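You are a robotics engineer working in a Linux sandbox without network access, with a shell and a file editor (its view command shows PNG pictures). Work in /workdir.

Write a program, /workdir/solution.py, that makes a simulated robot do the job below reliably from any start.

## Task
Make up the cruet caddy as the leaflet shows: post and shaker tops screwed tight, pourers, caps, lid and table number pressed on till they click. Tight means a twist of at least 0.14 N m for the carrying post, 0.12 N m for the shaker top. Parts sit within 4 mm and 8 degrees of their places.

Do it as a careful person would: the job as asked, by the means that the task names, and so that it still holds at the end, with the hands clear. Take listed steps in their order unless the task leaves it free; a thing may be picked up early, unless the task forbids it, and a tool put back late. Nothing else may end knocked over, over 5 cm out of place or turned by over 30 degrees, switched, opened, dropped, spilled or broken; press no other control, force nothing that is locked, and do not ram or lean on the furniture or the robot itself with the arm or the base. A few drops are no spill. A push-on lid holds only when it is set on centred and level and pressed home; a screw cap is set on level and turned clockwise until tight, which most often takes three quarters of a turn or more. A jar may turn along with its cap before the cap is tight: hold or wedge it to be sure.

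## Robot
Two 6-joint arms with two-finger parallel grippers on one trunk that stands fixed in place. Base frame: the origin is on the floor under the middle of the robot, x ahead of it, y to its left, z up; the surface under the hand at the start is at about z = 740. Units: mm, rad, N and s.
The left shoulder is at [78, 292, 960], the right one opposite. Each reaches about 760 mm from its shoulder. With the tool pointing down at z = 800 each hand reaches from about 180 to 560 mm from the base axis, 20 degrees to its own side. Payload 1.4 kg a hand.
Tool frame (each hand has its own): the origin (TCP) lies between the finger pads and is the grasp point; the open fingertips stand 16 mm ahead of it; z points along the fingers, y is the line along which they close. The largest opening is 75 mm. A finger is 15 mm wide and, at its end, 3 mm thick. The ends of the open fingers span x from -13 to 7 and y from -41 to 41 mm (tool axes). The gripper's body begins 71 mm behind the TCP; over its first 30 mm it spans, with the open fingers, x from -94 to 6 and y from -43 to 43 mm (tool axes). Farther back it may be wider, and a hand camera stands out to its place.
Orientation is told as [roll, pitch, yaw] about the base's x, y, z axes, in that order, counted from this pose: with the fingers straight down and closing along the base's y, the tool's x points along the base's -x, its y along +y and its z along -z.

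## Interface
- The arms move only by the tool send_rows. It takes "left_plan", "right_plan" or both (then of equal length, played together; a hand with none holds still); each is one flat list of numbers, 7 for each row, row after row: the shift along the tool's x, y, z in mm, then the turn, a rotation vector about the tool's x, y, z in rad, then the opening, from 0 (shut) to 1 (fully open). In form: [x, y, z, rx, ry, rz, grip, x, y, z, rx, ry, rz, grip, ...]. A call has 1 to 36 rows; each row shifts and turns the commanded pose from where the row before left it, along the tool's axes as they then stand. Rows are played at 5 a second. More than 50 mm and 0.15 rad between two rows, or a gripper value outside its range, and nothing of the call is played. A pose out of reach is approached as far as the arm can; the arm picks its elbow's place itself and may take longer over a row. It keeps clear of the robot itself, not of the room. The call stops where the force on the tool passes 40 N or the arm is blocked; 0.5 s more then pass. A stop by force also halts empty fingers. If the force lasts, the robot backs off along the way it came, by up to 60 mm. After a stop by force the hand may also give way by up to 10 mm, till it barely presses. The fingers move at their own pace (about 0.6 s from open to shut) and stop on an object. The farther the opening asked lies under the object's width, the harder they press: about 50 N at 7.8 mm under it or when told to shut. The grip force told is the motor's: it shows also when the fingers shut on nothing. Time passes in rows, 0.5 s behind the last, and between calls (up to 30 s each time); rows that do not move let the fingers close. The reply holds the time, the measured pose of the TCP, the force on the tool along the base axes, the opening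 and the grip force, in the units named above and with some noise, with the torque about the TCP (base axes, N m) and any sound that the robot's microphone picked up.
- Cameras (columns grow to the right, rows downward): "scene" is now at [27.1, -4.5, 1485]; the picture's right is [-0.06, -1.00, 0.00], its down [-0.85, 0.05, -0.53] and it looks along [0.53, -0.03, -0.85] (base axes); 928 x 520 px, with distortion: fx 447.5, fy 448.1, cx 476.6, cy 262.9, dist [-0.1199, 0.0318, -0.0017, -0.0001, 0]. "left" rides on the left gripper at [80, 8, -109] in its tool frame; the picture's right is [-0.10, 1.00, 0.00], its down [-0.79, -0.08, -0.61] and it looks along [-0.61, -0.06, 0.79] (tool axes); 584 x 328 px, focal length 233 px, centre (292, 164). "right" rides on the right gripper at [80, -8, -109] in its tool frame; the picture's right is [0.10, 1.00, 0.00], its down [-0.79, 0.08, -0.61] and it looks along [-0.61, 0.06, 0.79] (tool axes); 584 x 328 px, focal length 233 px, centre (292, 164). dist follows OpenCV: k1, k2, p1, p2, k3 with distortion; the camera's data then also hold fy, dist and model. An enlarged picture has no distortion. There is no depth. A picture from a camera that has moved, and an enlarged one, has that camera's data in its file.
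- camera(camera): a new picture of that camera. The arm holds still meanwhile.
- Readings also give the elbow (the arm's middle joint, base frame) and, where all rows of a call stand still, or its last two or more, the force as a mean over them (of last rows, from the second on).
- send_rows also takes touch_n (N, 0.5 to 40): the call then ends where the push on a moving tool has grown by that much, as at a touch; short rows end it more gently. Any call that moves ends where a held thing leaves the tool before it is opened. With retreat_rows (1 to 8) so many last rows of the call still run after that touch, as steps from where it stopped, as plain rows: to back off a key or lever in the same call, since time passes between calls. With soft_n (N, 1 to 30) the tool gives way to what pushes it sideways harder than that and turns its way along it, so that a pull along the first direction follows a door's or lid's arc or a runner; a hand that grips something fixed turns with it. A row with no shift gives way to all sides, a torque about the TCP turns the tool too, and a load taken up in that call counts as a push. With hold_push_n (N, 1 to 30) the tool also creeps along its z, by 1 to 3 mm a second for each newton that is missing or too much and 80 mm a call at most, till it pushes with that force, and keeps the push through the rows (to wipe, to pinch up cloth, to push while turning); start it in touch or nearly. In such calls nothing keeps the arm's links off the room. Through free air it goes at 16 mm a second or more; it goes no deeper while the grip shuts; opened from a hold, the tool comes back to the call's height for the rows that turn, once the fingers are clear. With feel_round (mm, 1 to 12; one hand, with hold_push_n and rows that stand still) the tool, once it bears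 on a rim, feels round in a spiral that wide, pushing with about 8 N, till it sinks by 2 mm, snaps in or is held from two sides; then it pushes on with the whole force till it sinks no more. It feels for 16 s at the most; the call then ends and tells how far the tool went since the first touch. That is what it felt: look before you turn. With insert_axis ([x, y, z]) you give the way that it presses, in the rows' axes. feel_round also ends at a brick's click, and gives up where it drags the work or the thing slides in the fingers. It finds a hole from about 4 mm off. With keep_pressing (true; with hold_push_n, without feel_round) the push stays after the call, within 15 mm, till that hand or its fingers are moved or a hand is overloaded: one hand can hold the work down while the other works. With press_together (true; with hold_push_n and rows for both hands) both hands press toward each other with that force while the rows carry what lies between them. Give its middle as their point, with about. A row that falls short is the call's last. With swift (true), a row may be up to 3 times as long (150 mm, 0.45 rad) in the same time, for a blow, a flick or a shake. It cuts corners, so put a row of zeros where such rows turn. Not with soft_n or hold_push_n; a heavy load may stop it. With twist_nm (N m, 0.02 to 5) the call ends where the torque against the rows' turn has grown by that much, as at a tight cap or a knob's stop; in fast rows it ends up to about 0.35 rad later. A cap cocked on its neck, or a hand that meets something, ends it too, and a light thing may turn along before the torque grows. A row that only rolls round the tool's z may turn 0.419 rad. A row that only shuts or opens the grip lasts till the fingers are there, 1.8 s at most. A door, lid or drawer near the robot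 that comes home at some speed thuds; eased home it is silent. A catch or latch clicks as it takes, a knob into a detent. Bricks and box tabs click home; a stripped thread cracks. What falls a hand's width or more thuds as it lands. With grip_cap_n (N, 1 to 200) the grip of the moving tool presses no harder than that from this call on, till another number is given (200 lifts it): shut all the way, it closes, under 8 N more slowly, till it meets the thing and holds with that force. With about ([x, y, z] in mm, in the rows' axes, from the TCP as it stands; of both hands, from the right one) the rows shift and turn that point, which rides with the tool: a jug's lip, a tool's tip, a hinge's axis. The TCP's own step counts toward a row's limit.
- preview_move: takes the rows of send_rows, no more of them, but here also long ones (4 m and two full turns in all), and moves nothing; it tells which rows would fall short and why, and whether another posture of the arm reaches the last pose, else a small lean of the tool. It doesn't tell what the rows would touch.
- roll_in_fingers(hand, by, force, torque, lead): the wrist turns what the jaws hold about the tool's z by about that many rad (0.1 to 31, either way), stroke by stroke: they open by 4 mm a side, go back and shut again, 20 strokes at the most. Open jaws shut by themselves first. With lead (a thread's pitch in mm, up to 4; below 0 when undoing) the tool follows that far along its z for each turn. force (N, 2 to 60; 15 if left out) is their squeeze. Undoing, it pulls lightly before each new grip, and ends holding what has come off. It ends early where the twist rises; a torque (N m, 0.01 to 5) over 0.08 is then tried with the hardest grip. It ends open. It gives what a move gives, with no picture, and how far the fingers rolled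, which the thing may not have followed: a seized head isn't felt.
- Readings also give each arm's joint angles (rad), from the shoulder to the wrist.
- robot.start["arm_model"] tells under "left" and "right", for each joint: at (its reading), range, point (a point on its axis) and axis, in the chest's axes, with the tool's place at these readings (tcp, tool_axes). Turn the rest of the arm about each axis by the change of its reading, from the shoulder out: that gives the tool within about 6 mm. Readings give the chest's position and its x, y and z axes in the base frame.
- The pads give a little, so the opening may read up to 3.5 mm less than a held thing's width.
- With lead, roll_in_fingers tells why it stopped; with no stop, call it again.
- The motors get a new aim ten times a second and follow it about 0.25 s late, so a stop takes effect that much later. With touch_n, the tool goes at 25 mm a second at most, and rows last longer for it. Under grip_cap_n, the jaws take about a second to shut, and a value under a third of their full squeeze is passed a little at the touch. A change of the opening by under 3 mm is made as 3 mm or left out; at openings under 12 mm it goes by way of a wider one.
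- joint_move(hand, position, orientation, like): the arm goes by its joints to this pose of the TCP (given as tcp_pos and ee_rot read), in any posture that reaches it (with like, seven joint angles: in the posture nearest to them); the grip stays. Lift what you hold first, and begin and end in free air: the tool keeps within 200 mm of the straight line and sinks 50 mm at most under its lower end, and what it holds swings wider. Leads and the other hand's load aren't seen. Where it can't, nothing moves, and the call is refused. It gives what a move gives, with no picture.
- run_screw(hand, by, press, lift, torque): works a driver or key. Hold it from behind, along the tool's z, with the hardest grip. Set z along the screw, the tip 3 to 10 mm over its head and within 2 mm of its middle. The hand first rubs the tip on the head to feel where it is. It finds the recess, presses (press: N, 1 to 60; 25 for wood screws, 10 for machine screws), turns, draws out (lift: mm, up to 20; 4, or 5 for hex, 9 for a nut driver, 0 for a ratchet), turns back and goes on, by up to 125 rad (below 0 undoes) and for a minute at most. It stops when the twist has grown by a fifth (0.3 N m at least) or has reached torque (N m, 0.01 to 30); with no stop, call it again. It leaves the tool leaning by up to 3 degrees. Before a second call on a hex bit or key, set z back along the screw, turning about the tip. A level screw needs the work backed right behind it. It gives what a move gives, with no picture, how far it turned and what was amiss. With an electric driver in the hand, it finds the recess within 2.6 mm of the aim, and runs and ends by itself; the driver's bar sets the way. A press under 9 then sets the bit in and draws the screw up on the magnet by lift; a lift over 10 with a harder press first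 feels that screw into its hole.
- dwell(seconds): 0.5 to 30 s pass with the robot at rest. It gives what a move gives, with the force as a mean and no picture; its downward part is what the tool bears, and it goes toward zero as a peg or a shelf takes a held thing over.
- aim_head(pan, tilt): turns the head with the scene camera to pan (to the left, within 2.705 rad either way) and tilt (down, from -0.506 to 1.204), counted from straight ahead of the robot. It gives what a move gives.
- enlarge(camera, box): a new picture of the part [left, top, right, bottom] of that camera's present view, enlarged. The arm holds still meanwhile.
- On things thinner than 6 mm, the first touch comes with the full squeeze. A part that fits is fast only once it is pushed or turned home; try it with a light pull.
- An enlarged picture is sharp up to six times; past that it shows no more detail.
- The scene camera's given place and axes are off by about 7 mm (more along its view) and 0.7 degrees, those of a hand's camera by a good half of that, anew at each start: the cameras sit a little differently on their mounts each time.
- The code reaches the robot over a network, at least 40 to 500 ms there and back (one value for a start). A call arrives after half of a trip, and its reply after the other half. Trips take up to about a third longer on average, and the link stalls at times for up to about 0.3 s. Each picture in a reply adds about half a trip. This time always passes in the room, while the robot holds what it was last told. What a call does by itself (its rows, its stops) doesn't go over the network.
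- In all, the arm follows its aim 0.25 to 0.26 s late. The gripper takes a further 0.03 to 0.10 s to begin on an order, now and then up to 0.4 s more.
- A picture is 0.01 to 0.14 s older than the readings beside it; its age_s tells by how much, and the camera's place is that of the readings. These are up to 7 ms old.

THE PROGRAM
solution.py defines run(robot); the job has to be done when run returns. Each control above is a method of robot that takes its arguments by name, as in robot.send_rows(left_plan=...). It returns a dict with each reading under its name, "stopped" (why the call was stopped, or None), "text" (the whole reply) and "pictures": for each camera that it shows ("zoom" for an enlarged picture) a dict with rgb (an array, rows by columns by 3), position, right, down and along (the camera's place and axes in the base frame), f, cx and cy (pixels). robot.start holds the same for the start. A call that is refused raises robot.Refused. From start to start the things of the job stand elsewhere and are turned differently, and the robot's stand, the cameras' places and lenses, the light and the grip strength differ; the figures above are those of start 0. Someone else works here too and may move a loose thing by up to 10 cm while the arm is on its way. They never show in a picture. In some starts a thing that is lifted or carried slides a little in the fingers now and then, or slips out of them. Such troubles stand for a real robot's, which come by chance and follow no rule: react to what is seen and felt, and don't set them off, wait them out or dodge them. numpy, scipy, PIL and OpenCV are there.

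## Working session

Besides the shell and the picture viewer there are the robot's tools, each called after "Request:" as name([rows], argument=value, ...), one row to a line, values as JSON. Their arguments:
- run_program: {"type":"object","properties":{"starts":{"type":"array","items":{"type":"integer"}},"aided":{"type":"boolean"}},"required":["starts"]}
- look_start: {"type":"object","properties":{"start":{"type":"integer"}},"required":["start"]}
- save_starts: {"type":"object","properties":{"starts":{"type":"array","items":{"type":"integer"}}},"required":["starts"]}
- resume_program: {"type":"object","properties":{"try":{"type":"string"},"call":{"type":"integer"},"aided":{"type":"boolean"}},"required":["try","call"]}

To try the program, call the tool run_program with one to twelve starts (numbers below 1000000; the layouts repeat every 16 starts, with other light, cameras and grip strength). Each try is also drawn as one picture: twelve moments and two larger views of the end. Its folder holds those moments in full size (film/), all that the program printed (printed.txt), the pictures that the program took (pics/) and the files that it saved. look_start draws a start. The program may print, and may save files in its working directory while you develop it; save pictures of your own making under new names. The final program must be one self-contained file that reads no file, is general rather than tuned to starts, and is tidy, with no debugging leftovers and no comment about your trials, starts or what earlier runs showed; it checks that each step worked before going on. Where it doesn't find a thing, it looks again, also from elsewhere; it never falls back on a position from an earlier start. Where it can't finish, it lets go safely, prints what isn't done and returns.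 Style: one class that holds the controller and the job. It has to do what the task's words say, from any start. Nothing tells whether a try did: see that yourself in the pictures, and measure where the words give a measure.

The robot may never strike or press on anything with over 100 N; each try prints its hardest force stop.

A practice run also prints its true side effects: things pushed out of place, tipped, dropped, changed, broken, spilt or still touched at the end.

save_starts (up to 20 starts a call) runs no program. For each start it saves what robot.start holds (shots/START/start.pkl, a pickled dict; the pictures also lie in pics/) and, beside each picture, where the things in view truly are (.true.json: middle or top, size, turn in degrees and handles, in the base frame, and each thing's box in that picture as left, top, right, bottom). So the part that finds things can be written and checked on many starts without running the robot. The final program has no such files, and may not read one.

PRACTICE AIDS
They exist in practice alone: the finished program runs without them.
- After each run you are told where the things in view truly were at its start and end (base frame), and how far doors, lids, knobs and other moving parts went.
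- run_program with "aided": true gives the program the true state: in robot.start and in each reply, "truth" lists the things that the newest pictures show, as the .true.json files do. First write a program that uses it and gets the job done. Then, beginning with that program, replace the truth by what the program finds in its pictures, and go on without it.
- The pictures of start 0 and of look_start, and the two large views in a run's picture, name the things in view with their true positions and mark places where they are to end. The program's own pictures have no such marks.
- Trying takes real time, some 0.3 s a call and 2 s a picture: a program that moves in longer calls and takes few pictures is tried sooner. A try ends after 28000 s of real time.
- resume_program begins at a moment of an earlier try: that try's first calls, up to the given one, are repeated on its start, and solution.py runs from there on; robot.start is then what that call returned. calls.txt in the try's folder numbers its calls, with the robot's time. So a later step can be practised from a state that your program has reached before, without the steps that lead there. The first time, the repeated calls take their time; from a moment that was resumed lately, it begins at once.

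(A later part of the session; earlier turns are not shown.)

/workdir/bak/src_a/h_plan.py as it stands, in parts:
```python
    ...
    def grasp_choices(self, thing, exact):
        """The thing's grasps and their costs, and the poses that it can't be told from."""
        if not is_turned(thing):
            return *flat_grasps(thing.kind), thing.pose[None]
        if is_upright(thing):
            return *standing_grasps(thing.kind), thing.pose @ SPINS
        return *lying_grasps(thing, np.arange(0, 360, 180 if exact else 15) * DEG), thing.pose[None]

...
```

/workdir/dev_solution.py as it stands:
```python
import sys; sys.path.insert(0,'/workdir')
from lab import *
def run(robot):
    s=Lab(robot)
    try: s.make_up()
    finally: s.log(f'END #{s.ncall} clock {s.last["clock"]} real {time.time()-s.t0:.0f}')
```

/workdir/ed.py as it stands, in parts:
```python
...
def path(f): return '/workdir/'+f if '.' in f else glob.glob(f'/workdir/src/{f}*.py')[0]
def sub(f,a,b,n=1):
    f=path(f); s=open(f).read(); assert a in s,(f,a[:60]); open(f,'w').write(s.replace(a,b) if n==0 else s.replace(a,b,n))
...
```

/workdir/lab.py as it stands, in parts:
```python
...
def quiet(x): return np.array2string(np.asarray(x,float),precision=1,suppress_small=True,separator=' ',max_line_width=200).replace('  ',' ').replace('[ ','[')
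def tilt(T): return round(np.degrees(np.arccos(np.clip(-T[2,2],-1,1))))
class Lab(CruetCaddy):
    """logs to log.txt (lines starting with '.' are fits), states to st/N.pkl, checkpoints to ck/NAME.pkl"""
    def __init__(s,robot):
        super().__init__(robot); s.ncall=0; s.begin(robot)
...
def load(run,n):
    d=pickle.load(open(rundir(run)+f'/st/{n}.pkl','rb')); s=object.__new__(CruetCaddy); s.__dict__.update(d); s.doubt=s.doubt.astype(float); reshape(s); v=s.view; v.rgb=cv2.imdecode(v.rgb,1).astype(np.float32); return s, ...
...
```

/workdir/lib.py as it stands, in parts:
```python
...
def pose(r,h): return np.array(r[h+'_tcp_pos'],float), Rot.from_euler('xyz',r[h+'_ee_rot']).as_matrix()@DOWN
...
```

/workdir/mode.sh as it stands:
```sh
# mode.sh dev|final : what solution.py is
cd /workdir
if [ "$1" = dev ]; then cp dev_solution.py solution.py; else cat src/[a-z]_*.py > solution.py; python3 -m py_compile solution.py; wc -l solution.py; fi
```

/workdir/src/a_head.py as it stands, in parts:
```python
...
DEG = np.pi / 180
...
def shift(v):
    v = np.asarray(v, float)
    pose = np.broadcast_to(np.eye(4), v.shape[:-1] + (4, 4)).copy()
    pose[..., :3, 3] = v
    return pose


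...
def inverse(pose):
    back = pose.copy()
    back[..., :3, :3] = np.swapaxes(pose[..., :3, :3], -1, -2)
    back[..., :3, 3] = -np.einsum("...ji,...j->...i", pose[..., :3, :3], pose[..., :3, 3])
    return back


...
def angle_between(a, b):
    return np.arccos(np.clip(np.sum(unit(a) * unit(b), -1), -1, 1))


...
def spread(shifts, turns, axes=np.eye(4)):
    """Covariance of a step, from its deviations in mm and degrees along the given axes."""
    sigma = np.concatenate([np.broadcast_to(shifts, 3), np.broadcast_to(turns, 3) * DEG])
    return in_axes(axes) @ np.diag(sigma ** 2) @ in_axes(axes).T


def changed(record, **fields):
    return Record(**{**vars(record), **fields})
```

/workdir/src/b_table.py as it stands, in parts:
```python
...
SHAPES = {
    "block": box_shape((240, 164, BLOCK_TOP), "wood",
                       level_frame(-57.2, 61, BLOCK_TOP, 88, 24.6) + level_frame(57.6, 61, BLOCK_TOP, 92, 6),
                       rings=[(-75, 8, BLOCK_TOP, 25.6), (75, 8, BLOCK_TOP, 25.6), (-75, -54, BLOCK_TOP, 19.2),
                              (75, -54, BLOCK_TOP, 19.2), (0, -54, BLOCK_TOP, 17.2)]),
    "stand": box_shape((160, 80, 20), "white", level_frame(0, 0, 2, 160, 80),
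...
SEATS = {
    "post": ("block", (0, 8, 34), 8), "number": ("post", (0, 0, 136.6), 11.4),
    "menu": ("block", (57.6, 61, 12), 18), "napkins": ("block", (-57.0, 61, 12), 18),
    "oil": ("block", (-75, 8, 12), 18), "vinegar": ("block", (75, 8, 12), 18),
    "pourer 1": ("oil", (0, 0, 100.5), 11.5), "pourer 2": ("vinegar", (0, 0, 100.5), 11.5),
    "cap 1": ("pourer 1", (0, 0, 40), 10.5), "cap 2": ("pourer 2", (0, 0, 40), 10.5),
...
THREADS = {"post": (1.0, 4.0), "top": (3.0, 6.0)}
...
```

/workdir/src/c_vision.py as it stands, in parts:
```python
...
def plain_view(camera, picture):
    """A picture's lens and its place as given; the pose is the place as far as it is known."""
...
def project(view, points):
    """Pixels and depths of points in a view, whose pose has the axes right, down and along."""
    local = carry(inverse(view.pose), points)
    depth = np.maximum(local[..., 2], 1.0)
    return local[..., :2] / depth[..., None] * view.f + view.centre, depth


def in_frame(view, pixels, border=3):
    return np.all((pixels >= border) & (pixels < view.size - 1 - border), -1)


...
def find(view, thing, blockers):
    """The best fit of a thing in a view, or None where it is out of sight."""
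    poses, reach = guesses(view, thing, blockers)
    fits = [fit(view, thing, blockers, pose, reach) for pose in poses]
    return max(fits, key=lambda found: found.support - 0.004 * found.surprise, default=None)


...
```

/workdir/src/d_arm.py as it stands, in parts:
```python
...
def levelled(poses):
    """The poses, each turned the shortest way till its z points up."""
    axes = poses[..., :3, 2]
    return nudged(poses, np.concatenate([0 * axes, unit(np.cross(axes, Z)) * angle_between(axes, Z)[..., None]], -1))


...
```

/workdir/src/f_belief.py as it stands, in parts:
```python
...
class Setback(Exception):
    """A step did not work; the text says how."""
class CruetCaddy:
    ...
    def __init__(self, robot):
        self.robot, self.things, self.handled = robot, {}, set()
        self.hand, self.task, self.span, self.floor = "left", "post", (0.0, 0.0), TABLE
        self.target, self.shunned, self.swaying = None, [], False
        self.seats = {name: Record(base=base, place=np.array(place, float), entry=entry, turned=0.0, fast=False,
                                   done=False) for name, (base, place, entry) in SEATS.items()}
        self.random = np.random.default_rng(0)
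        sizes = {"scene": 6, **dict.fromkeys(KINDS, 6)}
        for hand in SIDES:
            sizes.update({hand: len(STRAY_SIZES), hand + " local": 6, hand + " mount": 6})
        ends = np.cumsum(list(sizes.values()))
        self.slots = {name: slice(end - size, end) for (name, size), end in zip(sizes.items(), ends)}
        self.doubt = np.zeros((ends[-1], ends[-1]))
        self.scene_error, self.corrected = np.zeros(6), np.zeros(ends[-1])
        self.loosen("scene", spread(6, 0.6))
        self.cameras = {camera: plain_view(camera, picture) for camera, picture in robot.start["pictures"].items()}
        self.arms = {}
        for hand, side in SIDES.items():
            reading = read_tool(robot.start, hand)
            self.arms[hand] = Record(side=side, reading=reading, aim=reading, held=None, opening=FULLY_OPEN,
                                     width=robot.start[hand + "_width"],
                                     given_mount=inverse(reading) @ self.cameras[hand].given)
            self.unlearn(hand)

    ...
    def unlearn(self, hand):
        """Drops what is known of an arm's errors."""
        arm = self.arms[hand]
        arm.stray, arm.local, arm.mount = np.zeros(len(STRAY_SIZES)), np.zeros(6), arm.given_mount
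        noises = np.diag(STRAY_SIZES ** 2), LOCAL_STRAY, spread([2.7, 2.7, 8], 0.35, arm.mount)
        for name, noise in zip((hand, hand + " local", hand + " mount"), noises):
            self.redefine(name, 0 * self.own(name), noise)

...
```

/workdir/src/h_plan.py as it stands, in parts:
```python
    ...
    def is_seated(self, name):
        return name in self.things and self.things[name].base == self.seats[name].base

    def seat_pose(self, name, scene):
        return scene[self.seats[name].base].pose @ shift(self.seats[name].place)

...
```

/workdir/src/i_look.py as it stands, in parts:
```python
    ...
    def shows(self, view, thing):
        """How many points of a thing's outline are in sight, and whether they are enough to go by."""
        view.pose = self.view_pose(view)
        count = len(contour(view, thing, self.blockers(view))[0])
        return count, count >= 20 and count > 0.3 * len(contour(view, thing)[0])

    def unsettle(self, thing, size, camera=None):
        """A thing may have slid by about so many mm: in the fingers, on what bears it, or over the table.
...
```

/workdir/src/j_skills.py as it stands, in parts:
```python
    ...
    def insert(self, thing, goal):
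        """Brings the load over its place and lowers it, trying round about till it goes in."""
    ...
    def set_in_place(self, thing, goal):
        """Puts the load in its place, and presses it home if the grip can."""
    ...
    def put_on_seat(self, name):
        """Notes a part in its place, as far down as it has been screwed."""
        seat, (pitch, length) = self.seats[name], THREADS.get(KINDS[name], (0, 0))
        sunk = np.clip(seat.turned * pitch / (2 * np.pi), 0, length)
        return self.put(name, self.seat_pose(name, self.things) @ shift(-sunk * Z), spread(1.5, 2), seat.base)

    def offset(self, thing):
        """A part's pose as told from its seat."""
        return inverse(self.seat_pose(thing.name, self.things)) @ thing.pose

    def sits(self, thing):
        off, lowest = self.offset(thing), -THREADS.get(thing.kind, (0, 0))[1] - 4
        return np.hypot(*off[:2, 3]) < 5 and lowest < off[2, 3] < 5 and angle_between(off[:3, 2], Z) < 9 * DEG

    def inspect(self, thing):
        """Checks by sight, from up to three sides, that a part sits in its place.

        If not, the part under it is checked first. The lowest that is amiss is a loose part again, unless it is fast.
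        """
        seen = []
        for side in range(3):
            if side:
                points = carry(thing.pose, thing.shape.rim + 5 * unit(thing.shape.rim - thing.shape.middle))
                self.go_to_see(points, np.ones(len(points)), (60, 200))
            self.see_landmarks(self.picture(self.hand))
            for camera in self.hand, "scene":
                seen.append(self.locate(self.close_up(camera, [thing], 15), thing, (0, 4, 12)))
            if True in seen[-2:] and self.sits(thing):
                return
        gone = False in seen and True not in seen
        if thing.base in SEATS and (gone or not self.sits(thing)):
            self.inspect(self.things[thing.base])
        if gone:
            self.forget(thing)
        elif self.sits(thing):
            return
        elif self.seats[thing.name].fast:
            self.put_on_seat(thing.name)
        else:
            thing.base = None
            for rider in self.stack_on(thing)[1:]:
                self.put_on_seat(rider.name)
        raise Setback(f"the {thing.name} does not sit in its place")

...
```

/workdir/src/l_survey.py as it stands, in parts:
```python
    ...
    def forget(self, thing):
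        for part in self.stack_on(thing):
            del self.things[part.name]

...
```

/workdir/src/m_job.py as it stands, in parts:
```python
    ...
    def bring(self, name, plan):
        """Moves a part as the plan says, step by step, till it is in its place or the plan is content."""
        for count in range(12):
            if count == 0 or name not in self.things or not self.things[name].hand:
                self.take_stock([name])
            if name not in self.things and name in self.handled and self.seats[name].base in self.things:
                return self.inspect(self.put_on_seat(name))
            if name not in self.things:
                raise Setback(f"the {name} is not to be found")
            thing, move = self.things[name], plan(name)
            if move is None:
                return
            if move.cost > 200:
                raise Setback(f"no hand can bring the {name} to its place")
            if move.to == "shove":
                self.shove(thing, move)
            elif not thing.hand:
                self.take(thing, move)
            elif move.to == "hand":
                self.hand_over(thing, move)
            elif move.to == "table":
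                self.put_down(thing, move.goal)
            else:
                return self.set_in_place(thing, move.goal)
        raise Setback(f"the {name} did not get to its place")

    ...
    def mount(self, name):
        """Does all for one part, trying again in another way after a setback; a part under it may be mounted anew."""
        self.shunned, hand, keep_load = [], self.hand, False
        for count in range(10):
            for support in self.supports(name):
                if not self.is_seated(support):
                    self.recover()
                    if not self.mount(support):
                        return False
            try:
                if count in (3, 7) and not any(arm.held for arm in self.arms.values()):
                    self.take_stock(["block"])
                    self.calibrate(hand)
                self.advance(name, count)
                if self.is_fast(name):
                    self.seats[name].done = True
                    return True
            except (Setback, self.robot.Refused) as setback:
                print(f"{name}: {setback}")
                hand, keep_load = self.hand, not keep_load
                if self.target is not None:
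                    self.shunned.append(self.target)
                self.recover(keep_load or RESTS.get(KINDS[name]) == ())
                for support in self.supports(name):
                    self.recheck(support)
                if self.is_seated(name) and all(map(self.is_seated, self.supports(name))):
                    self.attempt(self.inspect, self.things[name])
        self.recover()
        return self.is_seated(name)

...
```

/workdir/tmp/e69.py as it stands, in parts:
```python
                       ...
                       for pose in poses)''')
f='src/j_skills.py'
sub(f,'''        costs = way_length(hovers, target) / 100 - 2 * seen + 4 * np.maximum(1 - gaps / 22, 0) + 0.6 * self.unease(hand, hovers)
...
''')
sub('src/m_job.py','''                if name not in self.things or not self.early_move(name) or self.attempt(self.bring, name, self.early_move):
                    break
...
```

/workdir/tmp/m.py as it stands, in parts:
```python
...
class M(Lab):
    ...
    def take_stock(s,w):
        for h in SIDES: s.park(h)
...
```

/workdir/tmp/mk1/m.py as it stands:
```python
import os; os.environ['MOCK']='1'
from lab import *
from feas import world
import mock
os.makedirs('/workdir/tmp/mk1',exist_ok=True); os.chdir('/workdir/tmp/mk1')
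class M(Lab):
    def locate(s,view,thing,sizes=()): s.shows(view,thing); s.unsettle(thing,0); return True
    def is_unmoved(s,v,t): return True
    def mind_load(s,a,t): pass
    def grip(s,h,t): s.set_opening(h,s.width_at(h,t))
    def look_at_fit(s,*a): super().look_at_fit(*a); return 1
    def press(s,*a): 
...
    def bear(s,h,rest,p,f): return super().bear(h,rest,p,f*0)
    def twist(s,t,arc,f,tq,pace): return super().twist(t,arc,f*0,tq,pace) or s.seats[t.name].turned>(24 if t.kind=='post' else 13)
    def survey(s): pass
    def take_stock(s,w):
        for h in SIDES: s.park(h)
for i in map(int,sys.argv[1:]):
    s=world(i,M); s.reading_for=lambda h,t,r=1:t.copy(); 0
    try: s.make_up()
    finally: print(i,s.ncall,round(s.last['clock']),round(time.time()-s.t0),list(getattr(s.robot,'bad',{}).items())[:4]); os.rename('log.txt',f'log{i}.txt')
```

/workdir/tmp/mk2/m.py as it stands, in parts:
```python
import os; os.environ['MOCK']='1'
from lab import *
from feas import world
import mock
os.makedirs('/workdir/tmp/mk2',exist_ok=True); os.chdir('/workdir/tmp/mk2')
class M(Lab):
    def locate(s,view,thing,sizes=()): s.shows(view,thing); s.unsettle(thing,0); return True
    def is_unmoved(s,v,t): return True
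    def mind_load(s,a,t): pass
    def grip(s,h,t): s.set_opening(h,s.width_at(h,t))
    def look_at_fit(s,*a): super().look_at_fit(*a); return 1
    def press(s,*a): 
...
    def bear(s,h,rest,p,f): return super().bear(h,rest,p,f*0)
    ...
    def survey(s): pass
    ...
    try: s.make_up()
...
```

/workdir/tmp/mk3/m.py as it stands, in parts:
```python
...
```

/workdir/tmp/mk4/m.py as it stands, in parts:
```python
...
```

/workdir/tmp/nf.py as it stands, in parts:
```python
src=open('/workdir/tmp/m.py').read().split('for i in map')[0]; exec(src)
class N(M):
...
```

View /workdir/tmp/a.png

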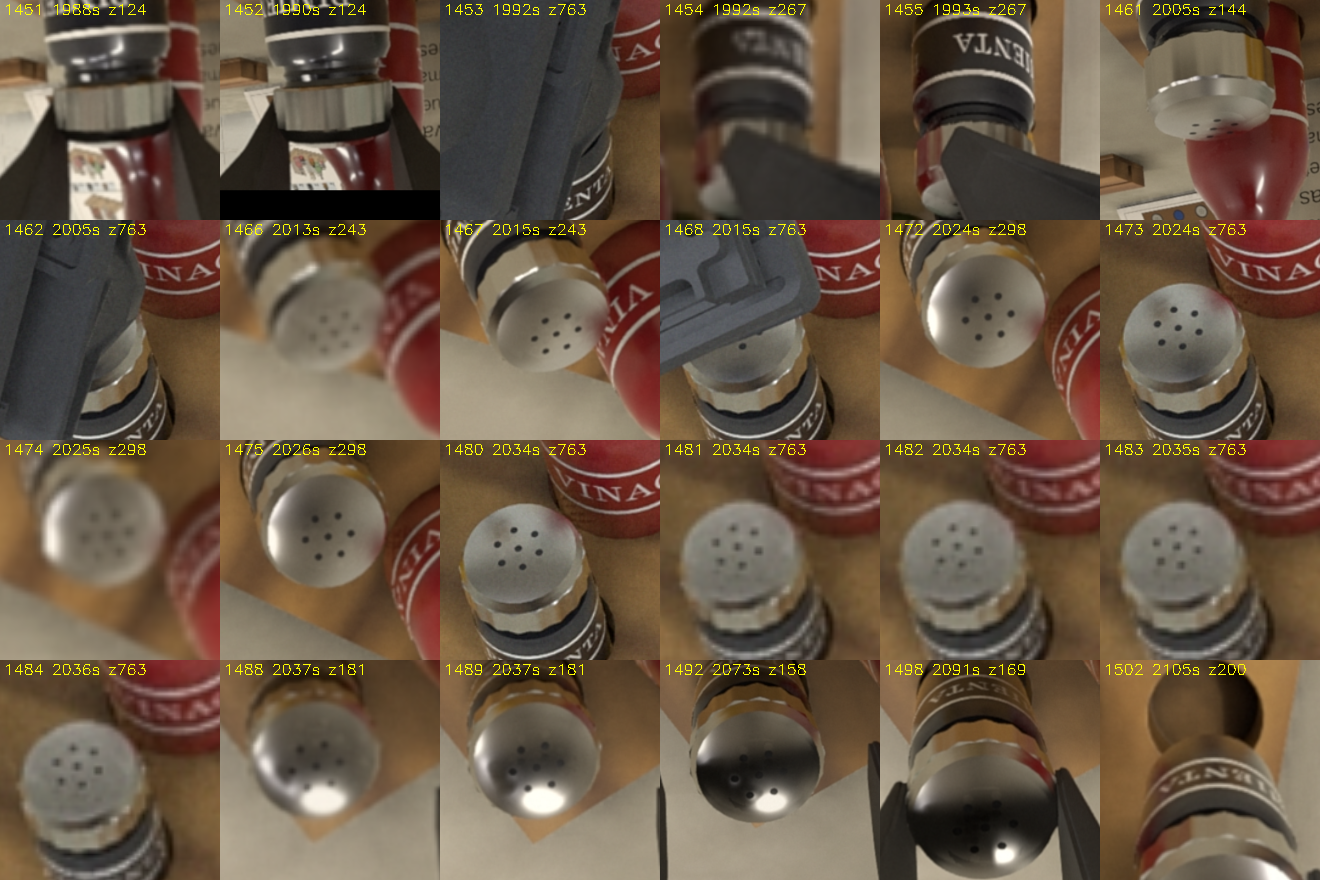

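```bash
cd /workdir && cat src/i_look.py; sed -n 1,135p src/h_plan.py
```

```text
    # ---- Keeping track ------------------------------------------------------------------------

    def close_up(self, camera, things, margin=8.0):
        """An enlarged view of the things, as far as they are in the camera's field."""
        points = np.concatenate([carry(thing.pose, box_corners(thing.shape.rim.min(0) - margin,
                                                               thing.shape.rim.max(0) + margin)) for thing in things])
        return self.picture(camera, points, 6.0 if camera == "scene" else 4.0)

    def shows(self, view, thing):
        """How many points of a thing's outline are in sight, and whether they are enough to go by."""
        view.pose = self.view_pose(view)
        count = len(contour(view, thing, self.blockers(view))[0])
        return count, count >= 20 and count > 0.3 * len(contour(view, thing)[0])

    def unsettle(self, thing, size, camera=None):
        """A thing may have slid by about so many mm: in the fingers, on what bears it, or over the table.

        A hand on which its place in a camera's view depends may be a little off as well.
        """
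        for hand in ({camera} ^ {thing.hand}) & set(SIDES) if camera else ():
            self.loosen(hand + " local", min(size / 2, 2) ** 2 * LOCAL_STRAY)
        if thing.hand:
            to_origin = lever(shift(PINCH), thing.in_hand)
            rocking = 0.5 if may_rock(thing) else 0.1
            noise = spread(size * np.array([0.5, 0.05, 0.7]), size * np.array([rocking, 1.2, rocking]))
            self.loosen(thing.name, to_origin @ noise @ to_origin.T)
        elif thing.base:
            self.jostle(thing, spread(0.5 * size, size))
        else:
            to_origin = lever(shift(carry(thing.pose, thing.shape.middle)), thing.pose)
            noise = spread([size, size, 0], [0, 0, size * min(60 / thing.shape.radius, 2.5)])
            self.jostle(thing, to_origin @ noise @ to_origin.T)

    def locate(self, view, thing, sizes=(0, 3, 12)):
        """Looks for a thing ever farther from its place; tells whether it is there, or None where it is hidden.

        Of a load, a clear glimpse between the fingers is enough.
        """
        (count, enough), doubt, best = self.shows(view, thing), self.doubt.copy(), Record(worth=0.5, size=None)
        for rank, size in enumerate(sizes if enough else sizes[:bool(thing.hand) and count >= 10]):
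            self.unsettle(thing, size, view.camera)
            found = self.sight(view, thing)
            self.doubt = doubt.copy()
            if found and found.surprise < 30 and found.support > (0.57 if enough else 0.75):
                shown = min(1.1 * found.seen / count, 1)
                worth = 0.35 + (found.support - 0.35) * shown - 0.004 * found.surprise - 0.05 * rank
                best = changed(found, worth=worth, size=size) if worth > best.worth else best
            if best.worth > 0.68:
                break
        if best.size is None:
            return False if enough else None
        self.unsettle(thing, best.size, view.camera)
        self.accept(view, best)
        if thing.lead < np.inf and not (thing.hand or thing.base):
            self.weigh_ends(view, thing)
        return True

    def is_unmoved(self, view, thing):
        found = self.sight(view, thing)
        return found is not None and found.support > 0.65 and found.surprise < 15

    def weigh_ends(self, view, thing):
        """Adds to the lead that a part's pose has over the one turned end for end, and keeps the better."""
        poses = thing.pose, thing.pose @ end_for_end(thing.shape)
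        loose = spread([1.5, 1.5, 0.5], [0.1, 0.1, 5])
        same, other = (fit(view, changed(thing, pose=pose, spread=loose), self.blockers(view), pose, 8)
                       for pose in poses)
        thing.lead += (same.support - other.support) * np.sqrt(same.seen)
        if thing.lead < 0:
            thing.pose, thing.rest, thing.lead = poses[1], poses[1], -thing.lead
            self.unsettle(thing, 1.0)
            self.observe(view, thing)

    def see_landmarks(self, view, names=("block",)):
        """Corrects the filter by those of the named things that are in sight; a moved block is followed."""
        for name in names:
            if name in self.things:
                self.locate(view, self.things[name], (0, 3))

    def viewpoints(self, hand, point, distances, margin):
        """Free tool poses that show a place from these distances, in many attitudes."""
        count, draw = 400, self.random.uniform
        facing = heading(point - arm_base(SIDES[hand])) + draw(-0.7, 0.7, count)
        tools = (shift(point) @ turn(Z, facing) @ leaning_tool(draw(-0.3, 1.0, count)) @ turn(Z, draw(-1, 1, count))
                 @ shift(np.outer(draw(*distances, count), -Z)) @ turn(Y, draw(0, 0.3, count)))
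        tools = tools[self.unease(hand, tools) < 1.5]
        return tools[self.room(hand, tools) > margin] if len(tools) else tools

    def hand_view(self, hand, tool):
        """What a hand's camera would take in with the tool at a pose."""
        return changed(self.cameras[hand], pose=tool @ self.arms[hand].mount)

    def go_to_see(self, points, needs, distances):
        """Brings a hand's camera to where it shows what is needed most; tells which of the points it shows."""
        best = Record(worth=0.0, seen=np.zeros(len(points), bool))
        for hand in SIDES:
            for tool in self.viewpoints(hand, np.average(points, 0, needs), distances, 35)[:25]:
                seen = in_sight(self.hand_view(hand, tool), points, self.things.values())
                if needs[seen].sum() > best.worth and not self.arms[hand].held:
                    best = Record(worth=needs[seen].sum(), hand=hand, tool=tool, seen=seen)
        if best.worth:
            self.park(OTHER[best.hand])
            self.travel(best.hand, best.tool)
        return best.seen

    def see_fingers(self, hand):
        """Learns from the open fingers where the hand's camera sits; tells whether they were seen clearly."""
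        fingers = self.fingers(hand)
        view = self.picture(hand, carry(fingers.pose, box_corners((-25, -60, -25), (10, 60, 25))))
        return self.observe(view, fingers, 0.76)

    def look_round(self, hand):
        """Looks at the fingers, and at the block from the sides that tell most; counts the looks that are of use."""
        self.set_opening(hand, FULLY_OPEN)
        block, mounted, found = self.things["block"], self.see_fingers(hand), 0
        for _ in range(5):
            tools = self.viewpoints(hand, carry(block.pose, BLOCK_TOP * Z), (120, 280), 48)
            if len(tools):
                slopes, slot = stray_slopes(SIDES[hand], tools), self.slots[hand]
                doubts = slopes @ self.doubt[slot, slot] @ np.swapaxes(slopes, 1, 2)
                gains = np.linalg.slogdet(doubts + LOCAL_STRAY)[1] - way_length(self.tool(hand), tools) / 200
                self.travel(hand, tools[gains.argmax()])
                mounted = mounted or self.see_fingers(hand)
                found += bool(self.locate(self.picture(hand), block, (0,)))
        self.park(hand)
        return found * mounted

    def calibrate(self, hand):
        """Learns how an arm strays and where its camera sits; begins anew if the block has not stayed put."""
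        for needed in (4, 4, 3, 0):
            self.unlearn(hand)
            doubt, corrected = self.doubt.copy(), self.corrected
            found, block = self.look_round(hand), self.things["block"]
            if not needed or found >= needed and self.is_unmoved(self.close_up("scene", [block], 40), block):
                return
            self.correct(corrected - self.corrected)
            self.doubt = doubt
            self.take_stock(["block"])
            if "block" not in self.things:
                raise Setback("the block is not to be found")

    # ---- Planning. A scene maps names to things, as they stand now or will stand later. ---------

    def foresee(self, names, scene):
        """The scene once the named parts are in their places."""
        scene = dict(scene)
        for name in names:
            if name in scene and self.seats[name].base in scene and not self.is_seated(name):
                scene[name] = changed(scene[name], pose=self.goals(name, scene)[0][0])
        return scene

    def at_turn_of(self, name, scene):
        """The scene when a part is the last of its step that is left."""
        steps = STEPS[:[name in step for step in STEPS].index(True) + 1]
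        return self.foresee([other for step in steps for other in step if other != name], scene)

    def is_seated(self, name):
        return name in self.things and self.things[name].base == self.seats[name].base

    def seat_pose(self, name, scene):
        return scene[self.seats[name].base].pose @ shift(self.seats[name].place)

    def goals(self, name, scene):
        """The poses in which a part may be set in its place, and their costs."""
        seat = self.seat_pose(name, scene)
        if is_turned(scene[name]):
            return seat @ SPINS, np.zeros(len(SPINS))
        leans = np.repeat([0, 5, -5], 2) * DEG
        return seat @ np.tile(SPINS[::18], (3, 1, 1)) @ turn(X, leans), 3.0 * (leans != 0)

    def pose_costs(self, hand, tools, openings, obstacles, lift=25.0, push=0.0):
        """How awkward each tool pose is, with the way up and back from it and a push down; infinite if impossible."""
        flat, openings = tools.reshape(-1, 4, 4), np.broadcast_to(openings, tools.shape[:-2]).ravel()
        costs, gaps = np.zeros(len(flat)), np.full(len(flat), np.inf)
        for up in {0.0, lift}:
            live = np.flatnonzero(costs < np.inf)
            readings = self.reading_for(hand, shift(up * Z) @ flat[live], 1)
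            costs[live] = np.where(leeway(SIDES[hand], readings) < 0.01, np.inf,
                                   np.maximum(costs[live], awkwardness(SIDES[hand], readings)))
        for up, back in {(0.0, 0.0), (lift, 0.0), (lift, 1.6 * lift)}:
            for live in np.array_split(np.flatnonzero((costs < np.inf) & (gaps > 1.5)), len(flat) // 1000 + 1):
                if len(live):
                    lifted = shift(up * Z) @ flat[live] @ shift(-back * Z)
                    gaps[live] = np.minimum(gaps[live], clearance(SIDES[hand], lifted, openings[live], obstacles))
        costs += np.where(gaps < 1.5, np.inf, 10 * np.maximum(1 - gaps / 14, 0) ** 2)
        if push:
            readings = self.reading_for(hand, flat, 1)
            aims = bent(SIDES[hand], readings, leads_for_push(SIDES[hand], readings, PINCH, -push * Z))
            costs += 80 * np.maximum(0.02 - leeway(SIDES[hand], within_reach(SIDES[hand], aims)), 0)
        for failed in self.shunned:
            costs += 5 * np.exp(-(way_length(flat, failed) / 70) ** 2)
        return costs.reshape(tools.shape[:-2])

    def grasp_costs(self, hand, thing, poses, grasps, play, scene):
        """Costs of grasps of a thing in the given poses, with the fingers open by so much play."""
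        obstacles = [other for other in scene.values() if other.name != thing.name]
        return self.pose_costs(hand, poses @ grasps, girth(thing.shape, grasps) + play, obstacles)

    def holds(self, thing, scene):
        """The ways to get hold of a thing, for each hand that can: grasps, picking poses and costs."""
        if thing.hand:
            return {thing.hand: (inverse(thing.in_hand)[None], [None], np.zeros(1))}
        grasps, costs, picks, extras = grasp_choices(thing)
        holds = {}
        for hand in SIDES:
            totals = self.grasp_costs(hand, thing, thing.pose, picks, 18, scene) + extras + costs[:, None]
            usable = [i for i in np.argsort(totals.min(1)) if totals[i].min() < np.inf]
            if usable:
                holds[hand] = grasps[usable], picks[usable, totals[usable].argmin(1)], totals[usable].min(1)
        return holds

    def pick_cost(self, thing, scene):
        return min((costs[0] for _, _, costs in self.holds(thing, scene).values()), default=np.inf)

    def last_grasps(self, hand, thing, rest, scene):
        """The best few grasps, with their costs, that take a part from a resting pose to its place."""
        goals, goal_costs = self.goals(thing.name, scene)
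        grasps, costs = grasp_choices(changed(thing, pose=rest))[:2]
        costs = costs + (self.grasp_costs(hand, thing, goals, grasps[:, None], 10, scene) + goal_costs).min(1)
        return [(grasps[i], costs[i]) for i in np.argsort(costs)[:8] if costs[i] < np.inf]

    def cheapest(self, thing, holds, goals, goal_costs, scene, batch=60):
        """The cheapest move that sets a thing down in one of the goal poses, by the first batch of grasps that can."""
        best = Record(cost=np.inf)
        goals, goal_costs = goals[goal_costs < np.inf], goal_costs[goal_costs < np.inf]
        for first in range(0, 60, batch):
            for hand, (grasps, picks, costs) in holds.items():
                if len(goals) and first < len(costs) and costs[first] < best.cost:
                    totals = self.grasp_costs(hand, thing, goals, grasps[first:first + batch, None], 10, scene)
                    totals += costs[first:first + batch, None] + goal_costs
                    row, goal = np.unravel_index(totals.argmin(), totals.shape)
                    if totals[row, goal] < best.cost:
                        best = Record(cost=totals[row, goal], hand=hand, pick=picks[first + row],
                                      goal=goals[goal], to="place")
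            if best.cost < np.inf:
                break
        return best

    def free_spots(self, thing, scene):
        """Roomy places on the table, between the things at its two ends; the handiest first."""
        low, high = np.clip(self.span, -460, 460)
        spots = np.array([(x, y, TABLE) for x in range(250, 600, 15) for y in np.arange(low, high, 15)], float)
        others = [other for other in scene.values() if other.name != thing.name]
        room, chosen = gap_to(others, spots[:, None] + 10 * Z, 0.0, 110.0), []
        for i in np.argsort(-room + 0.15 * np.abs(spots[:, 1]) + 0.1 * np.abs(spots[:, 0] - 350)):
            if room[i] > np.ptp(thing.shape.rim[:, 0]) / 2 + 22 and len(chosen) < 18 and all(
                    np.linalg.norm(spots[i] - other) > 60 for other in chosen):
                chosen.append(spots[i])
        return np.array(chosen).reshape(-1, 3)

    def best_stopover(self, thing, holds, scene):
        """The cheapest move to a spot on the table from which a part can go to its place."""
        best, spots = Record(cost=np.inf), self.free_spots(thing, scene)
        ways = RESTS.get(thing.kind, (STANDING,))
        if is_turned(thing) and way_of(thing.rest) != STANDING:
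            ways = {*ways, LYING}
        for way in ways if len(spots) and holds else ():
            rest = resting(thing.kind, way)
            stops = shift(spots - TABLE * Z)[:, None] @ SPINS[::2] @ rest
            onward = np.full(stops.shape[:2], 60.0 if way_of(thing.rest) == INVERTED else 200.0)
            for hand in SIDES:
                for grasp, cost in self.last_grasps(hand, thing, rest, scene):
                    onward = np.minimum(onward, cost + self.grasp_costs(hand, thing, stops, grasp, 18, scene))
            if way == LYING:
                closing = next(iter(holds.values()))[0][0, :3, 1]
                stops = stops[:, :, None] @ turn(Z, np.pi / 2 - heading(closing)) @ SPINS[::18]
                onward = np.repeat(onward, 2, 1) + 2
            elif is_turned(thing):
                onward[:] = onward.min(1, keepdims=True)
            move = self.cheapest(thing, holds, stops.reshape(-1, 4, 4), onward.ravel() + 4, scene, 10)
            best = changed(move, to="table") if move.cost < best.cost else best
        return best

    def best_handover(self, thing, holds, scene):
        """The cheapest move to a spot in the air where the other hand takes a flat part over."""
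        spots = np.array(list(product((330, 420), (-120, 0, 120), (830, 900))))
```

```bash
cd /workdir && cat > tmp/o114.py <<'E'
from lab import *
import json
d='/workdir/runs/065_start114/pics/'
for n in (1432,1434,1443,1444,1449,1461,1462,1464,1465,1467,1468,1469,1470,1472,1473,1474,1475):
  for f in glob.glob(d+f'{n}_zoom.json'):
    j=json.load(open(f)); j['rgb']=cv2.imread(f[:-4]+'png')[...,::-1]; v=plain_view('x',j)
    P=Record(name='pepper',kind='pepper',shape=SHAPES['pepper'],pose=shift([399.5,144,752]),spread=spread(9,2))
    T=Record(name='top',kind='top',shape=SHAPES['top'],pose=P.pose@shift([0,0,56]),spread=spread(9,2))
    if not in_frame(v,project(v,T.pose[:3,3])[0]): continue
    t=find(v,T,[]) if n>1455 else None
    p=find(v,P,[t] if t else [])
    if p is None: continue
    o=f'{n} pepper {p.support:.2f} {quiet(p.pose[:3,3]-P.pose[:3,3])} tilt {np.degrees(angle_between(p.pose[:3,2],Z)):.0f}'
    if t:
      base=levelled(t.pose)
      for size in (0,4,12):
        q=find(v,changed(T,pose=base,spread=spread(0.8,1.5)+spread(.5*size,size)),[p]); off=inverse(p.pose@shift([0,0,56]))@q.pose
        o+=f' | {size}: {q.support:.2f} {quiet(off[:3,3])} t{np.degrees(angle_between(q.pose[:3,2],Z)):.0f}'
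    print(o)
E
./py tmp/o114.py; grep -n "def put\b" -A16 src/f_belief.py; grep -n "def jostle" -A12 src/f_belief.py; sed -n 222,250p src/h_plan.py; sed -n 296,330p src/h_plan.py
```

```text
1434 pepper 0.42 [-2.1 7.4 -8.9] tilt 2
1461 pepper 0.62 [0.6 0.8 1.5] tilt 7 | 0: 0.66 [-12.4  7.4 -8.9] t2 | 4: 0.66 [-12.5  7.4 -8.9] t2 | 12: 0.62 [-10.5  6.1 -9.5] t2
1462 pepper 0.36 [-3.6 7.  5.1] tilt 1 | 0: 0.53 [-13.9 -6.1 -16.1] t1 | 4: 0.55 [-14.6 -6.4 -15.7] t7 | 12: 0.61 [-18.3 -8.9 -19.2] t14
1467 pepper 0.68 [-4.9 7.1 8.7] tilt 4 | 0: 0.82 [-2.7  4.4 -10.4] t1 | 4: 0.82 [-2.7  4.3 -10.4] t1 | 12: 0.82 [-2.7  4.3 -10.5] t1
1468 pepper 0.50 [-1.5 6.3 2.1] tilt 3 | 0: 0.65 [-20.5 -9.2 -4.3] t2 | 4: 0.63 [-20.2 -9.1 -3.8] t4 | 12: 0.65 [-21.6 -9.9 -4.6] t12
1472 pepper 0.58 [-4.2 4.6 1.7] tilt 6 | 0: 0.84 [-1.7 -0.3 4.4] t2 | 4: 0.84 [-1.8 -0.2 4.5] t2 | 12: 0.84 [-1.9 -0.1 4.9] t2
1473 pepper 0.83 [-1.  8.5 8.9] tilt 4 | 0: 0.82 [-2.1 -1.2 -10.7] t1 | 4: 0.82 [-2.3 -1.1 -10.4] t1 | 12: 0.82 [-2.4 -1.1 -10.2] t1
1475 pepper 0.80 [-3.7 7.  5.8] tilt 2 | 0: 0.84 [-0.9 4.6 0.6] t1 | 4: 0.84 [-1.  4.7 0.7] t2 | 12: 0.84 [-1.  4.8 1.1] t2
131:    def put(self, name, pose, noise, base=None):
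132-        """Notes a thing at rest, as sure as the noise and the named thing that it rests on."""
133-        kind = KINDS[name]
134-        thing = self.things.setdefault(name, Record(name=name, kind=kind, shape=SHAPES[kind], lead=np.inf, riders=[]))
135-        thing.pose, thing.rest, thing.hand, thing.base = pose, pose, None, base
136-        slopes = lever(self.things[base].pose, pose) @ self.own(base) if base else 0 * self.own(name)
137-        self.redefine(name, slopes, noise)
138-        return thing
139-
140-    def fingers(self, hand):
141-        return Record(name=hand + " fingers", kind="fingers", shape=hand_shape(self.arms[hand].width),
142-                      pose=self.tool(hand), hand=hand, in_hand=np.eye(4))
143-
144-    # ---- Looking ------------------------------------------------------------------------------
145-
146-    def note_reading(self, hand, reading):
147-        arm = self.arms[hand]
126:    def jostle(self, base, noise):
127-        """A thing may have moved by this noise, with all that rests on it."""
128-        slopes = sum(self.own(thing.name).T @ lever(base.pose, thing.pose) for thing in self.stack_on(base))
129-        self.doubt += slopes @ noise @ slopes.T
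130-
131-    def put(self, name, pose, noise, base=None):
132-        """Notes a thing at rest, as sure as the noise and the named thing that it rests on."""
133-        kind = KINDS[name]
134-        thing = self.things.setdefault(name, Record(name=name, kind=kind, shape=SHAPES[kind], lead=np.inf, riders=[]))
135-        thing.pose, thing.rest, thing.hand, thing.base = pose, pose, None, base
136-        slopes = lever(self.things[base].pose, pose) @ self.own(base) if base else 0 * self.own(name)
137-        self.redefine(name, slopes, noise)
138-        return thing
    def next_move(self, name):
        """The best move of a part toward its place; one that is hard to pick up may be shoved first."""
        thing = self.things[name]
        picking = self.pick_cost(thing, self.things)
        shove = self.best_shove(thing) if picking > 14 and not thing.base else Record(cost=np.inf)
        return shove if shove.cost < picking else self.best_move(name, self.things)

    def early_move(self, name):
        """The move, if any, that gets a part out of a corner in which the filled caddy would shut it in."""
        thing, later = self.things[name], self.at_turn_of(name, self.things)
        if thing.base or self.seats[name].base not in later:
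            return None
        picking, worth = self.pick_cost(thing, self.things), self.pick_cost(thing, later) - 9
        if not thing.hand and worth < min(picking, 200):
            return None
        both = {**later, **{other.name + " now": other for other in self.things.values()}}
        shove = self.best_shove(thing) if picking > 14 else Record(cost=np.inf)
        move = shove if shove.cost < picking else self.best_stopover(thing, self.holds(thing, self.things), both)
        return move if move.cost < 200 or thing.hand else None

    def trouble(self, name, scene):
        """What it will cost to bring a part to its place, in its turn or by setting it aside early."""
        cost = self.best_move(name, self.at_turn_of(name, scene)).cost
        return min(cost, 70, self.pick_cost(scene[name], scene) + 15 if is_turned(scene[name]) else np.inf)

    def best_drag(self, block):
        """The slide of the empty block, if any, that makes the hardest parts much easier to bring."""
        others = [other for other in self.things.values() if other is not block]
        names = [name for name, seat in self.seats.items() if name in self.things and seat.base in self.things]
    def arrange(self, names):
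        """Gives twin parts the handier of their places, and puts first what gains most by coming first."""
        def costs(before):
            return {name: min(self.best_move(name, self.foresee(set(before) - {name}, self.things)).cost, 100)
                    for name in names}

        def swap():
            self.seats[names[0]], self.seats[names[1]] = self.seats[names[1]], self.seats[names[0]]

        if len(names) < 2 or not all(name in self.things and self.seats[name].base in self.things for name in names):
            return names
        last = costs(names)
        if KINDS[names[0]] == KINDS[names[1]] and not any(map(self.is_seated, names)):
            swap()
            swapped = costs(names)
            if sum(swapped.values()) < sum(last.values()):
                last = swapped
            else:
                swap()
        first = costs(())
        return sorted(names, key=lambda name: first[name] - last[name])
```

```bash
cd /workdir && cat > tmp/e70.py <<'E'
from ed import sub, cut
f='src/j_skills.py'
sub(f,'''    def sits(self, thing):
        off, lowest = self.offset(thing), -THREADS.get(thing.kind, (0, 0))[1] - 4
        return np.hypot(*off[:2, 3]) < 5 and lowest < off[2, 3] < 5 and angle_between(off[:3, 2], Z) < 9 * DEG
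''','''    def sits(self, thing, slack=1.0):
        off, lowest = self.offset(thing), -THREADS.get(thing.kind, (0, 0))[1] - 4
        place, lean = off[:3, 3] / slack, angle_between(off[:3, 2], Z) / slack
        return np.hypot(*place[:2]) < 5 and lowest < place[2] < 5 and lean < 9 * DEG
''')
sub(f,'''        If not, the part under it is checked first. The lowest that is amiss is a loose part again, unless it is fast.
        """
        seen = []
''','''        If not, the part under it is checked first. The lowest that is amiss is a loose part again, unless it is fast.
        A part that may be on its thread would lift what it sits on, so screwing has to tell about that one.
        """
        seat, seen = self.seats[thing.name], []
''')
sub(f,'''        elif self.seats[thing.name].fast:
            self.put_on_seat(thing.name)
''','''        elif seat.fast:
            self.put_on_seat(thing.name)
        elif thing.kind in THREADS and not seat.turned and self.sits(thing, 3.0):
            if thing.base in SEATS:
                self.put_on_seat(thing.base)
            self.put_on_seat(thing.name)
            return
''')
f='src/h_plan.py'
sub(f,'''    def seat_pose(self, name, scene):
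        return scene[self.seats[name].base].pose @ shift(self.seats[name].place)
''','''    def seat_pose(self, name, scene):
        seat = self.seats[name]
        if seat.base not in scene:
            raise Setback(f"the {seat.base} is not to be found")
        return scene[seat.base].pose @ shift(seat.place)
''')
sub(f,'''        goals, goal_costs = self.goals(thing.name, scene)
        grasps, costs = grasp_choices(changed(thing, pose=rest))[:2]
''','''        if self.seats[thing.name].base not in scene:
            return []
        goals, goal_costs = self.goals(thing.name, scene)
        grasps, costs = grasp_choices(changed(thing, pose=rest))[:2]
''')
sub('src/f_belief.py','''done=False) for name, (base, place, entry) in SEATS.items()}''','''done=False, misses=0) for name, (base, place, entry) in SEATS.items()}''')
f='src/m_job.py'
sub(f,'''            if name not in self.things and name in self.handled and self.seats[name].base in self.things:
                return self.inspect(self.put_on_seat(name))
            if name not in self.things:
                raise''','''            if name not in self.things:
                self.seats[name].misses += 1
                if name in self.handled:
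                    return self.inspect(self.put_on_seat(name))
                raise''')
sub(f,'''        for count in range(10):
            for support in''','''        for count in range(10):
            if self.seats[name].misses > 3 and not self.is_seated(name):
                break
            for support in''')
f='src/i_look.py'
sub(f,'''        for needed in (4, 4, 3, 0):
            self.unlearn(hand)
''','''        for needed in (4, 4, 3, 0):
            if "block" not in self.things:
                raise Setback("the block is not to be found")
            self.unlearn(hand)
''')
sub(f,'''            self.take_stock(["block"])
            if "block" not in self.things:
                raise Setback("the block is not to be found")
''','''            self.take_stock(["block"])
''')
E
python3 -c "import sys; sys.path.insert(0,'/workdir'); exec(open('tmp/e70.py').read())"; sed -n 1,28p src/m_job.py; sed -n 140,166p src/h_plan.py; grep -n "def stack_on" -A6 src/f_belief.py; cat tmp/m.py | head -40
```

```text
    # ---- The job ------------------------------------------------------------------------------

    def bring(self, name, plan):
        """Moves a part as the plan says, step by step, till it is in its place or the plan is content."""
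        for count in range(12):
            if count == 0 or name not in self.things or not self.things[name].hand:
                self.take_stock([name])
            if name not in self.things:
                self.seats[name].misses += 1
                if name in self.handled:
                    return self.inspect(self.put_on_seat(name))
                raise Setback(f"the {name} is not to be found")
            thing, move = self.things[name], plan(name)
            if move is None:
                return
            if move.cost > 200:
                raise Setback(f"no hand can bring the {name} to its place")
            if move.to == "shove":
                self.shove(thing, move)
            elif not thing.hand:
                self.take(thing, move)
            elif move.to == "hand":
                self.hand_over(thing, move)
            elif move.to == "table":
                self.put_down(thing, move.goal)
            else:
                return self.set_in_place(thing, move.goal)
        raise Setback(f"the {name} did not get to its place")
        spots = np.array(list(product((330, 420), (-120, 0, 120), (830, 900))))
        meetings, options = (shift(spots)[:, None] @ SPINS[::2]).reshape(-1, 4, 4), []
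        for hand, (grasps, picks, costs) in holds.items():
            giving = self.grasp_costs(hand, thing, meetings, grasps[:20, None], 18, scene) + costs[:20, None]
            for onward, cost in self.last_grasps(OTHER[hand], thing, np.eye(4), scene):
                apart = gaps_between(hand_balls(grasps[:20], 30), HAND_BALLS[:, 3], hand_balls(onward[None], 30)[0],
                                     HAND_BALLS[:, 3])
                totals = giving + cost + 6 + self.grasp_costs(OTHER[hand], thing, meetings, onward, 18, scene)
                options += [Record(cost=row.min() + 3 * max(2 - gap / 20, 0), hand=hand, pick=pick, grasp=grasp,
                                   goal=meetings[row.argmin()], onward=onward, to="hand")
                            for row, gap, pick, grasp in zip(totals, apart, picks, grasps) if gap > 22]
        for move in sorted(options, key=lambda option: option.cost):
            centres, radii = arm_balls(SIDES[move.hand], (move.goal @ move.grasp)[None], 30)
            others = arm_balls(-SIDES[move.hand], (move.goal @ move.onward)[None], 30)[0][0]
            load = shape_balls(thing.shape)
            if gaps_between(centres, radii, others, radii)[0] > 22 and gap_to(
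                    [other for other in scene.values() if other.name != thing.name],
                    carry(move.goal, load[:, :3])[None], load[:, 3])[0] > 35:
                return move
        return Record(cost=np.inf)

    def best_move(self, name, scene):
        """The next move of a part: to its place, or by way of the table or the other hand if that is much easier."""
        thing = scene[name]
        holds = self.holds(thing, scene)
        moves = [self.cheapest(thing, holds, *self.goals(name, scene), scene)]
        if moves[0].cost > 6:
121:    def stack_on(self, base):
122-        """A thing and all that rests on it."""
123-        return [base] + [thing for other in self.things.values() if other.base == base.name
124-                         for thing in self.stack_on(other)]
125-
126-    def jostle(self, base, noise):
127-        """A thing may have moved by this noise, with all that rests on it."""
import os; os.environ['MOCK']='1'
from lab import *
from feas import world
import mock
os.makedirs('/workdir/tmp/mock_start0',exist_ok=True); os.chdir('/workdir/tmp/mock_start0')
class M(Lab):
    def locate(s,view,thing,sizes=()): s.shows(view,thing); s.unsettle(thing,0); return True
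    def is_unmoved(s,v,t): return True
    def mind_load(s,a,t): pass
    def grip(s,h,t): s.set_opening(h,s.width_at(h,t))
    def look_at_fit(s,*a): super().look_at_fit(*a); return 1
    def press(s,*a): 
        s.seats[s.task].fast|=a[2]>10; a=(a[0],a[1],1); super().press(*a)
    def bear(s,h,rest,p,f): return super().bear(h,rest,p,f*0)
    def twist(s,t,arc,f,tq,pace): return super().twist(t,arc,f*0,tq,pace) or s.seats[t.name].turned>(24 if t.kind=='post' else 13)
    def survey(s): pass
    def take_stock(s,w):
        for h in SIDES: s.park(h)
for i in map(int,sys.argv[1:]):
    s=world(i,M); s.reading_for=lambda h,t,r=1:t.copy(); 0
    try: s.make_up()
    finally: print(i,s.ncall,round(s.last['clock']),round(time.time()-s.t0),list(getattr(s.robot,'bad',{}).items())[:4]); os.rename('log.txt',f'log{i}.txt')
```

```bash
cd /workdir && mkdir -p tmp/mkA tmp/mkB && python3 - <<'E'
s=open('/workdir/tmp/m.py').read()
a=s.replace("    def survey(s): pass","""    def set_in_place(s,t,g):
        super().set_in_place(t,g)
        if t.kind in THREADS: t.pose=shift([7,3,0])@t.pose
    def survey(s): pass""").replace('tmp/mock_start0','tmp/mkA')
b=s.replace("    def survey(s): pass","""    def insert(s,t,g):
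        if t.kind=='top' and s.seats[t.name].base=='pepper':
            s.forget(s.things['pepper']); raise Setback('the pepper is not where it was')
        super().insert(t,g)
    def locate(s,view,thing,sizes=()):
        if thing.name=='pepper' and s.seats['pepper'].misses: return False
        s.shows(view,thing); s.unsettle(thing,0); return True
    def survey(s): pass""").replace('tmp/mock_start0','tmp/mkB')
open('/workdir/tmp/mkA/m.py','w').write(a); open('/workdir/tmp/mkB/m.py','w').write(b)
E
(./py tmp/mkA/m.py 1 > tmp/mkA/out 2>&1 & ./py tmp/mkB/m.py 2 > tmp/mkB/out 2>&1; wait); tail -5 tmp/mkA/out | cut -c1-200; grep -h "inspected \(top\|post\)" tmp/mkA/log1.txt | cut -c1-100; tail -22 tmp/mkB/out | cut -c1-200
```

```text
The caddy is made up.
1 1290 1339 98 []
  #62 inspected post off[0. 0. 0.] 0deg 
  #172 inspected post off[0. 0. -4.] 0deg 
  #984 inspected top 1 off[0. 0. 0.] 0deg 
  #1067 inspected top 1 off[0. 0. -6.] 0deg 
  #1128 inspected top 2 off[0. 0. 0.] 0deg 
  #1211 inspected top 2 off[0. 0. -6.] 0deg 
top 1: the pepper is not where it was
pepper: the pepper does not sit in its place
pepper: the pepper does not sit in its place
pepper: the pepper does not sit in its place
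pepper: the pepper does not sit in its place
Not done: pepper, top 1, top 2, lid
2 1170 1104 110 []
```

```bash
cd /workdir && bash mode.sh final && awk 'length>120' solution.py; cp solution.py bak/final_3.py; mkdir -p keep && cp -r runs/065_start114/pics keep/114pics 2>/dev/null; du -sh keep; rm -rf keep; python3 - <<'E'
import cv2,numpy as np,glob
ims=[]
for i in (112,113,115,116,117,118):
    fs=sorted(glob.glob(f'/workdir/runs/065_start{i}/pics/*_zoom.png'),key=lambda f:int(f.split('/')[-1].split('_')[0]))
    im=cv2.imread(fs[-1]); ims.append(cv2.resize(im,(464,260)))
cv2.imwrite('/workdir/tmp/a.png',np.vstack([np.hstack(ims[:3]),np.hstack(ims[3:])]))
E
```

```text
2778 solution.py
644M	keep
```

View /workdir/tmp/a.png

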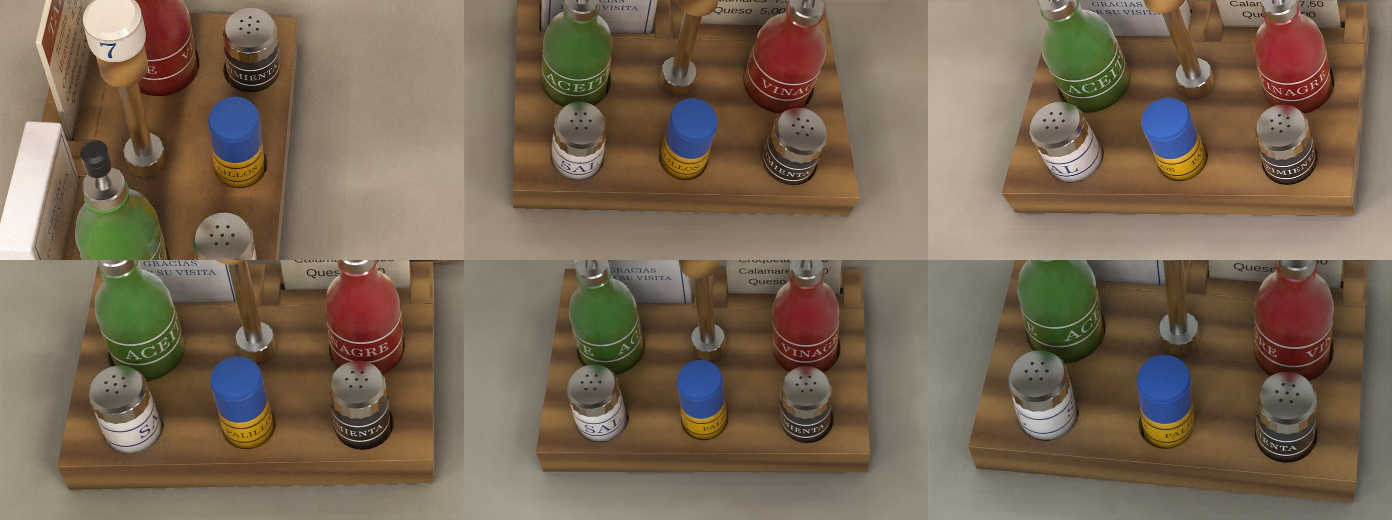

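```bash
cd /workdir && rm -rf runs/065*/pics; sync; free -m | head -2; pgrep -fa "m.py" | head
```

```text
               total        used        free      shared  buff/cache   available
Mem:            3984         387        2767          13        1101        3596
```

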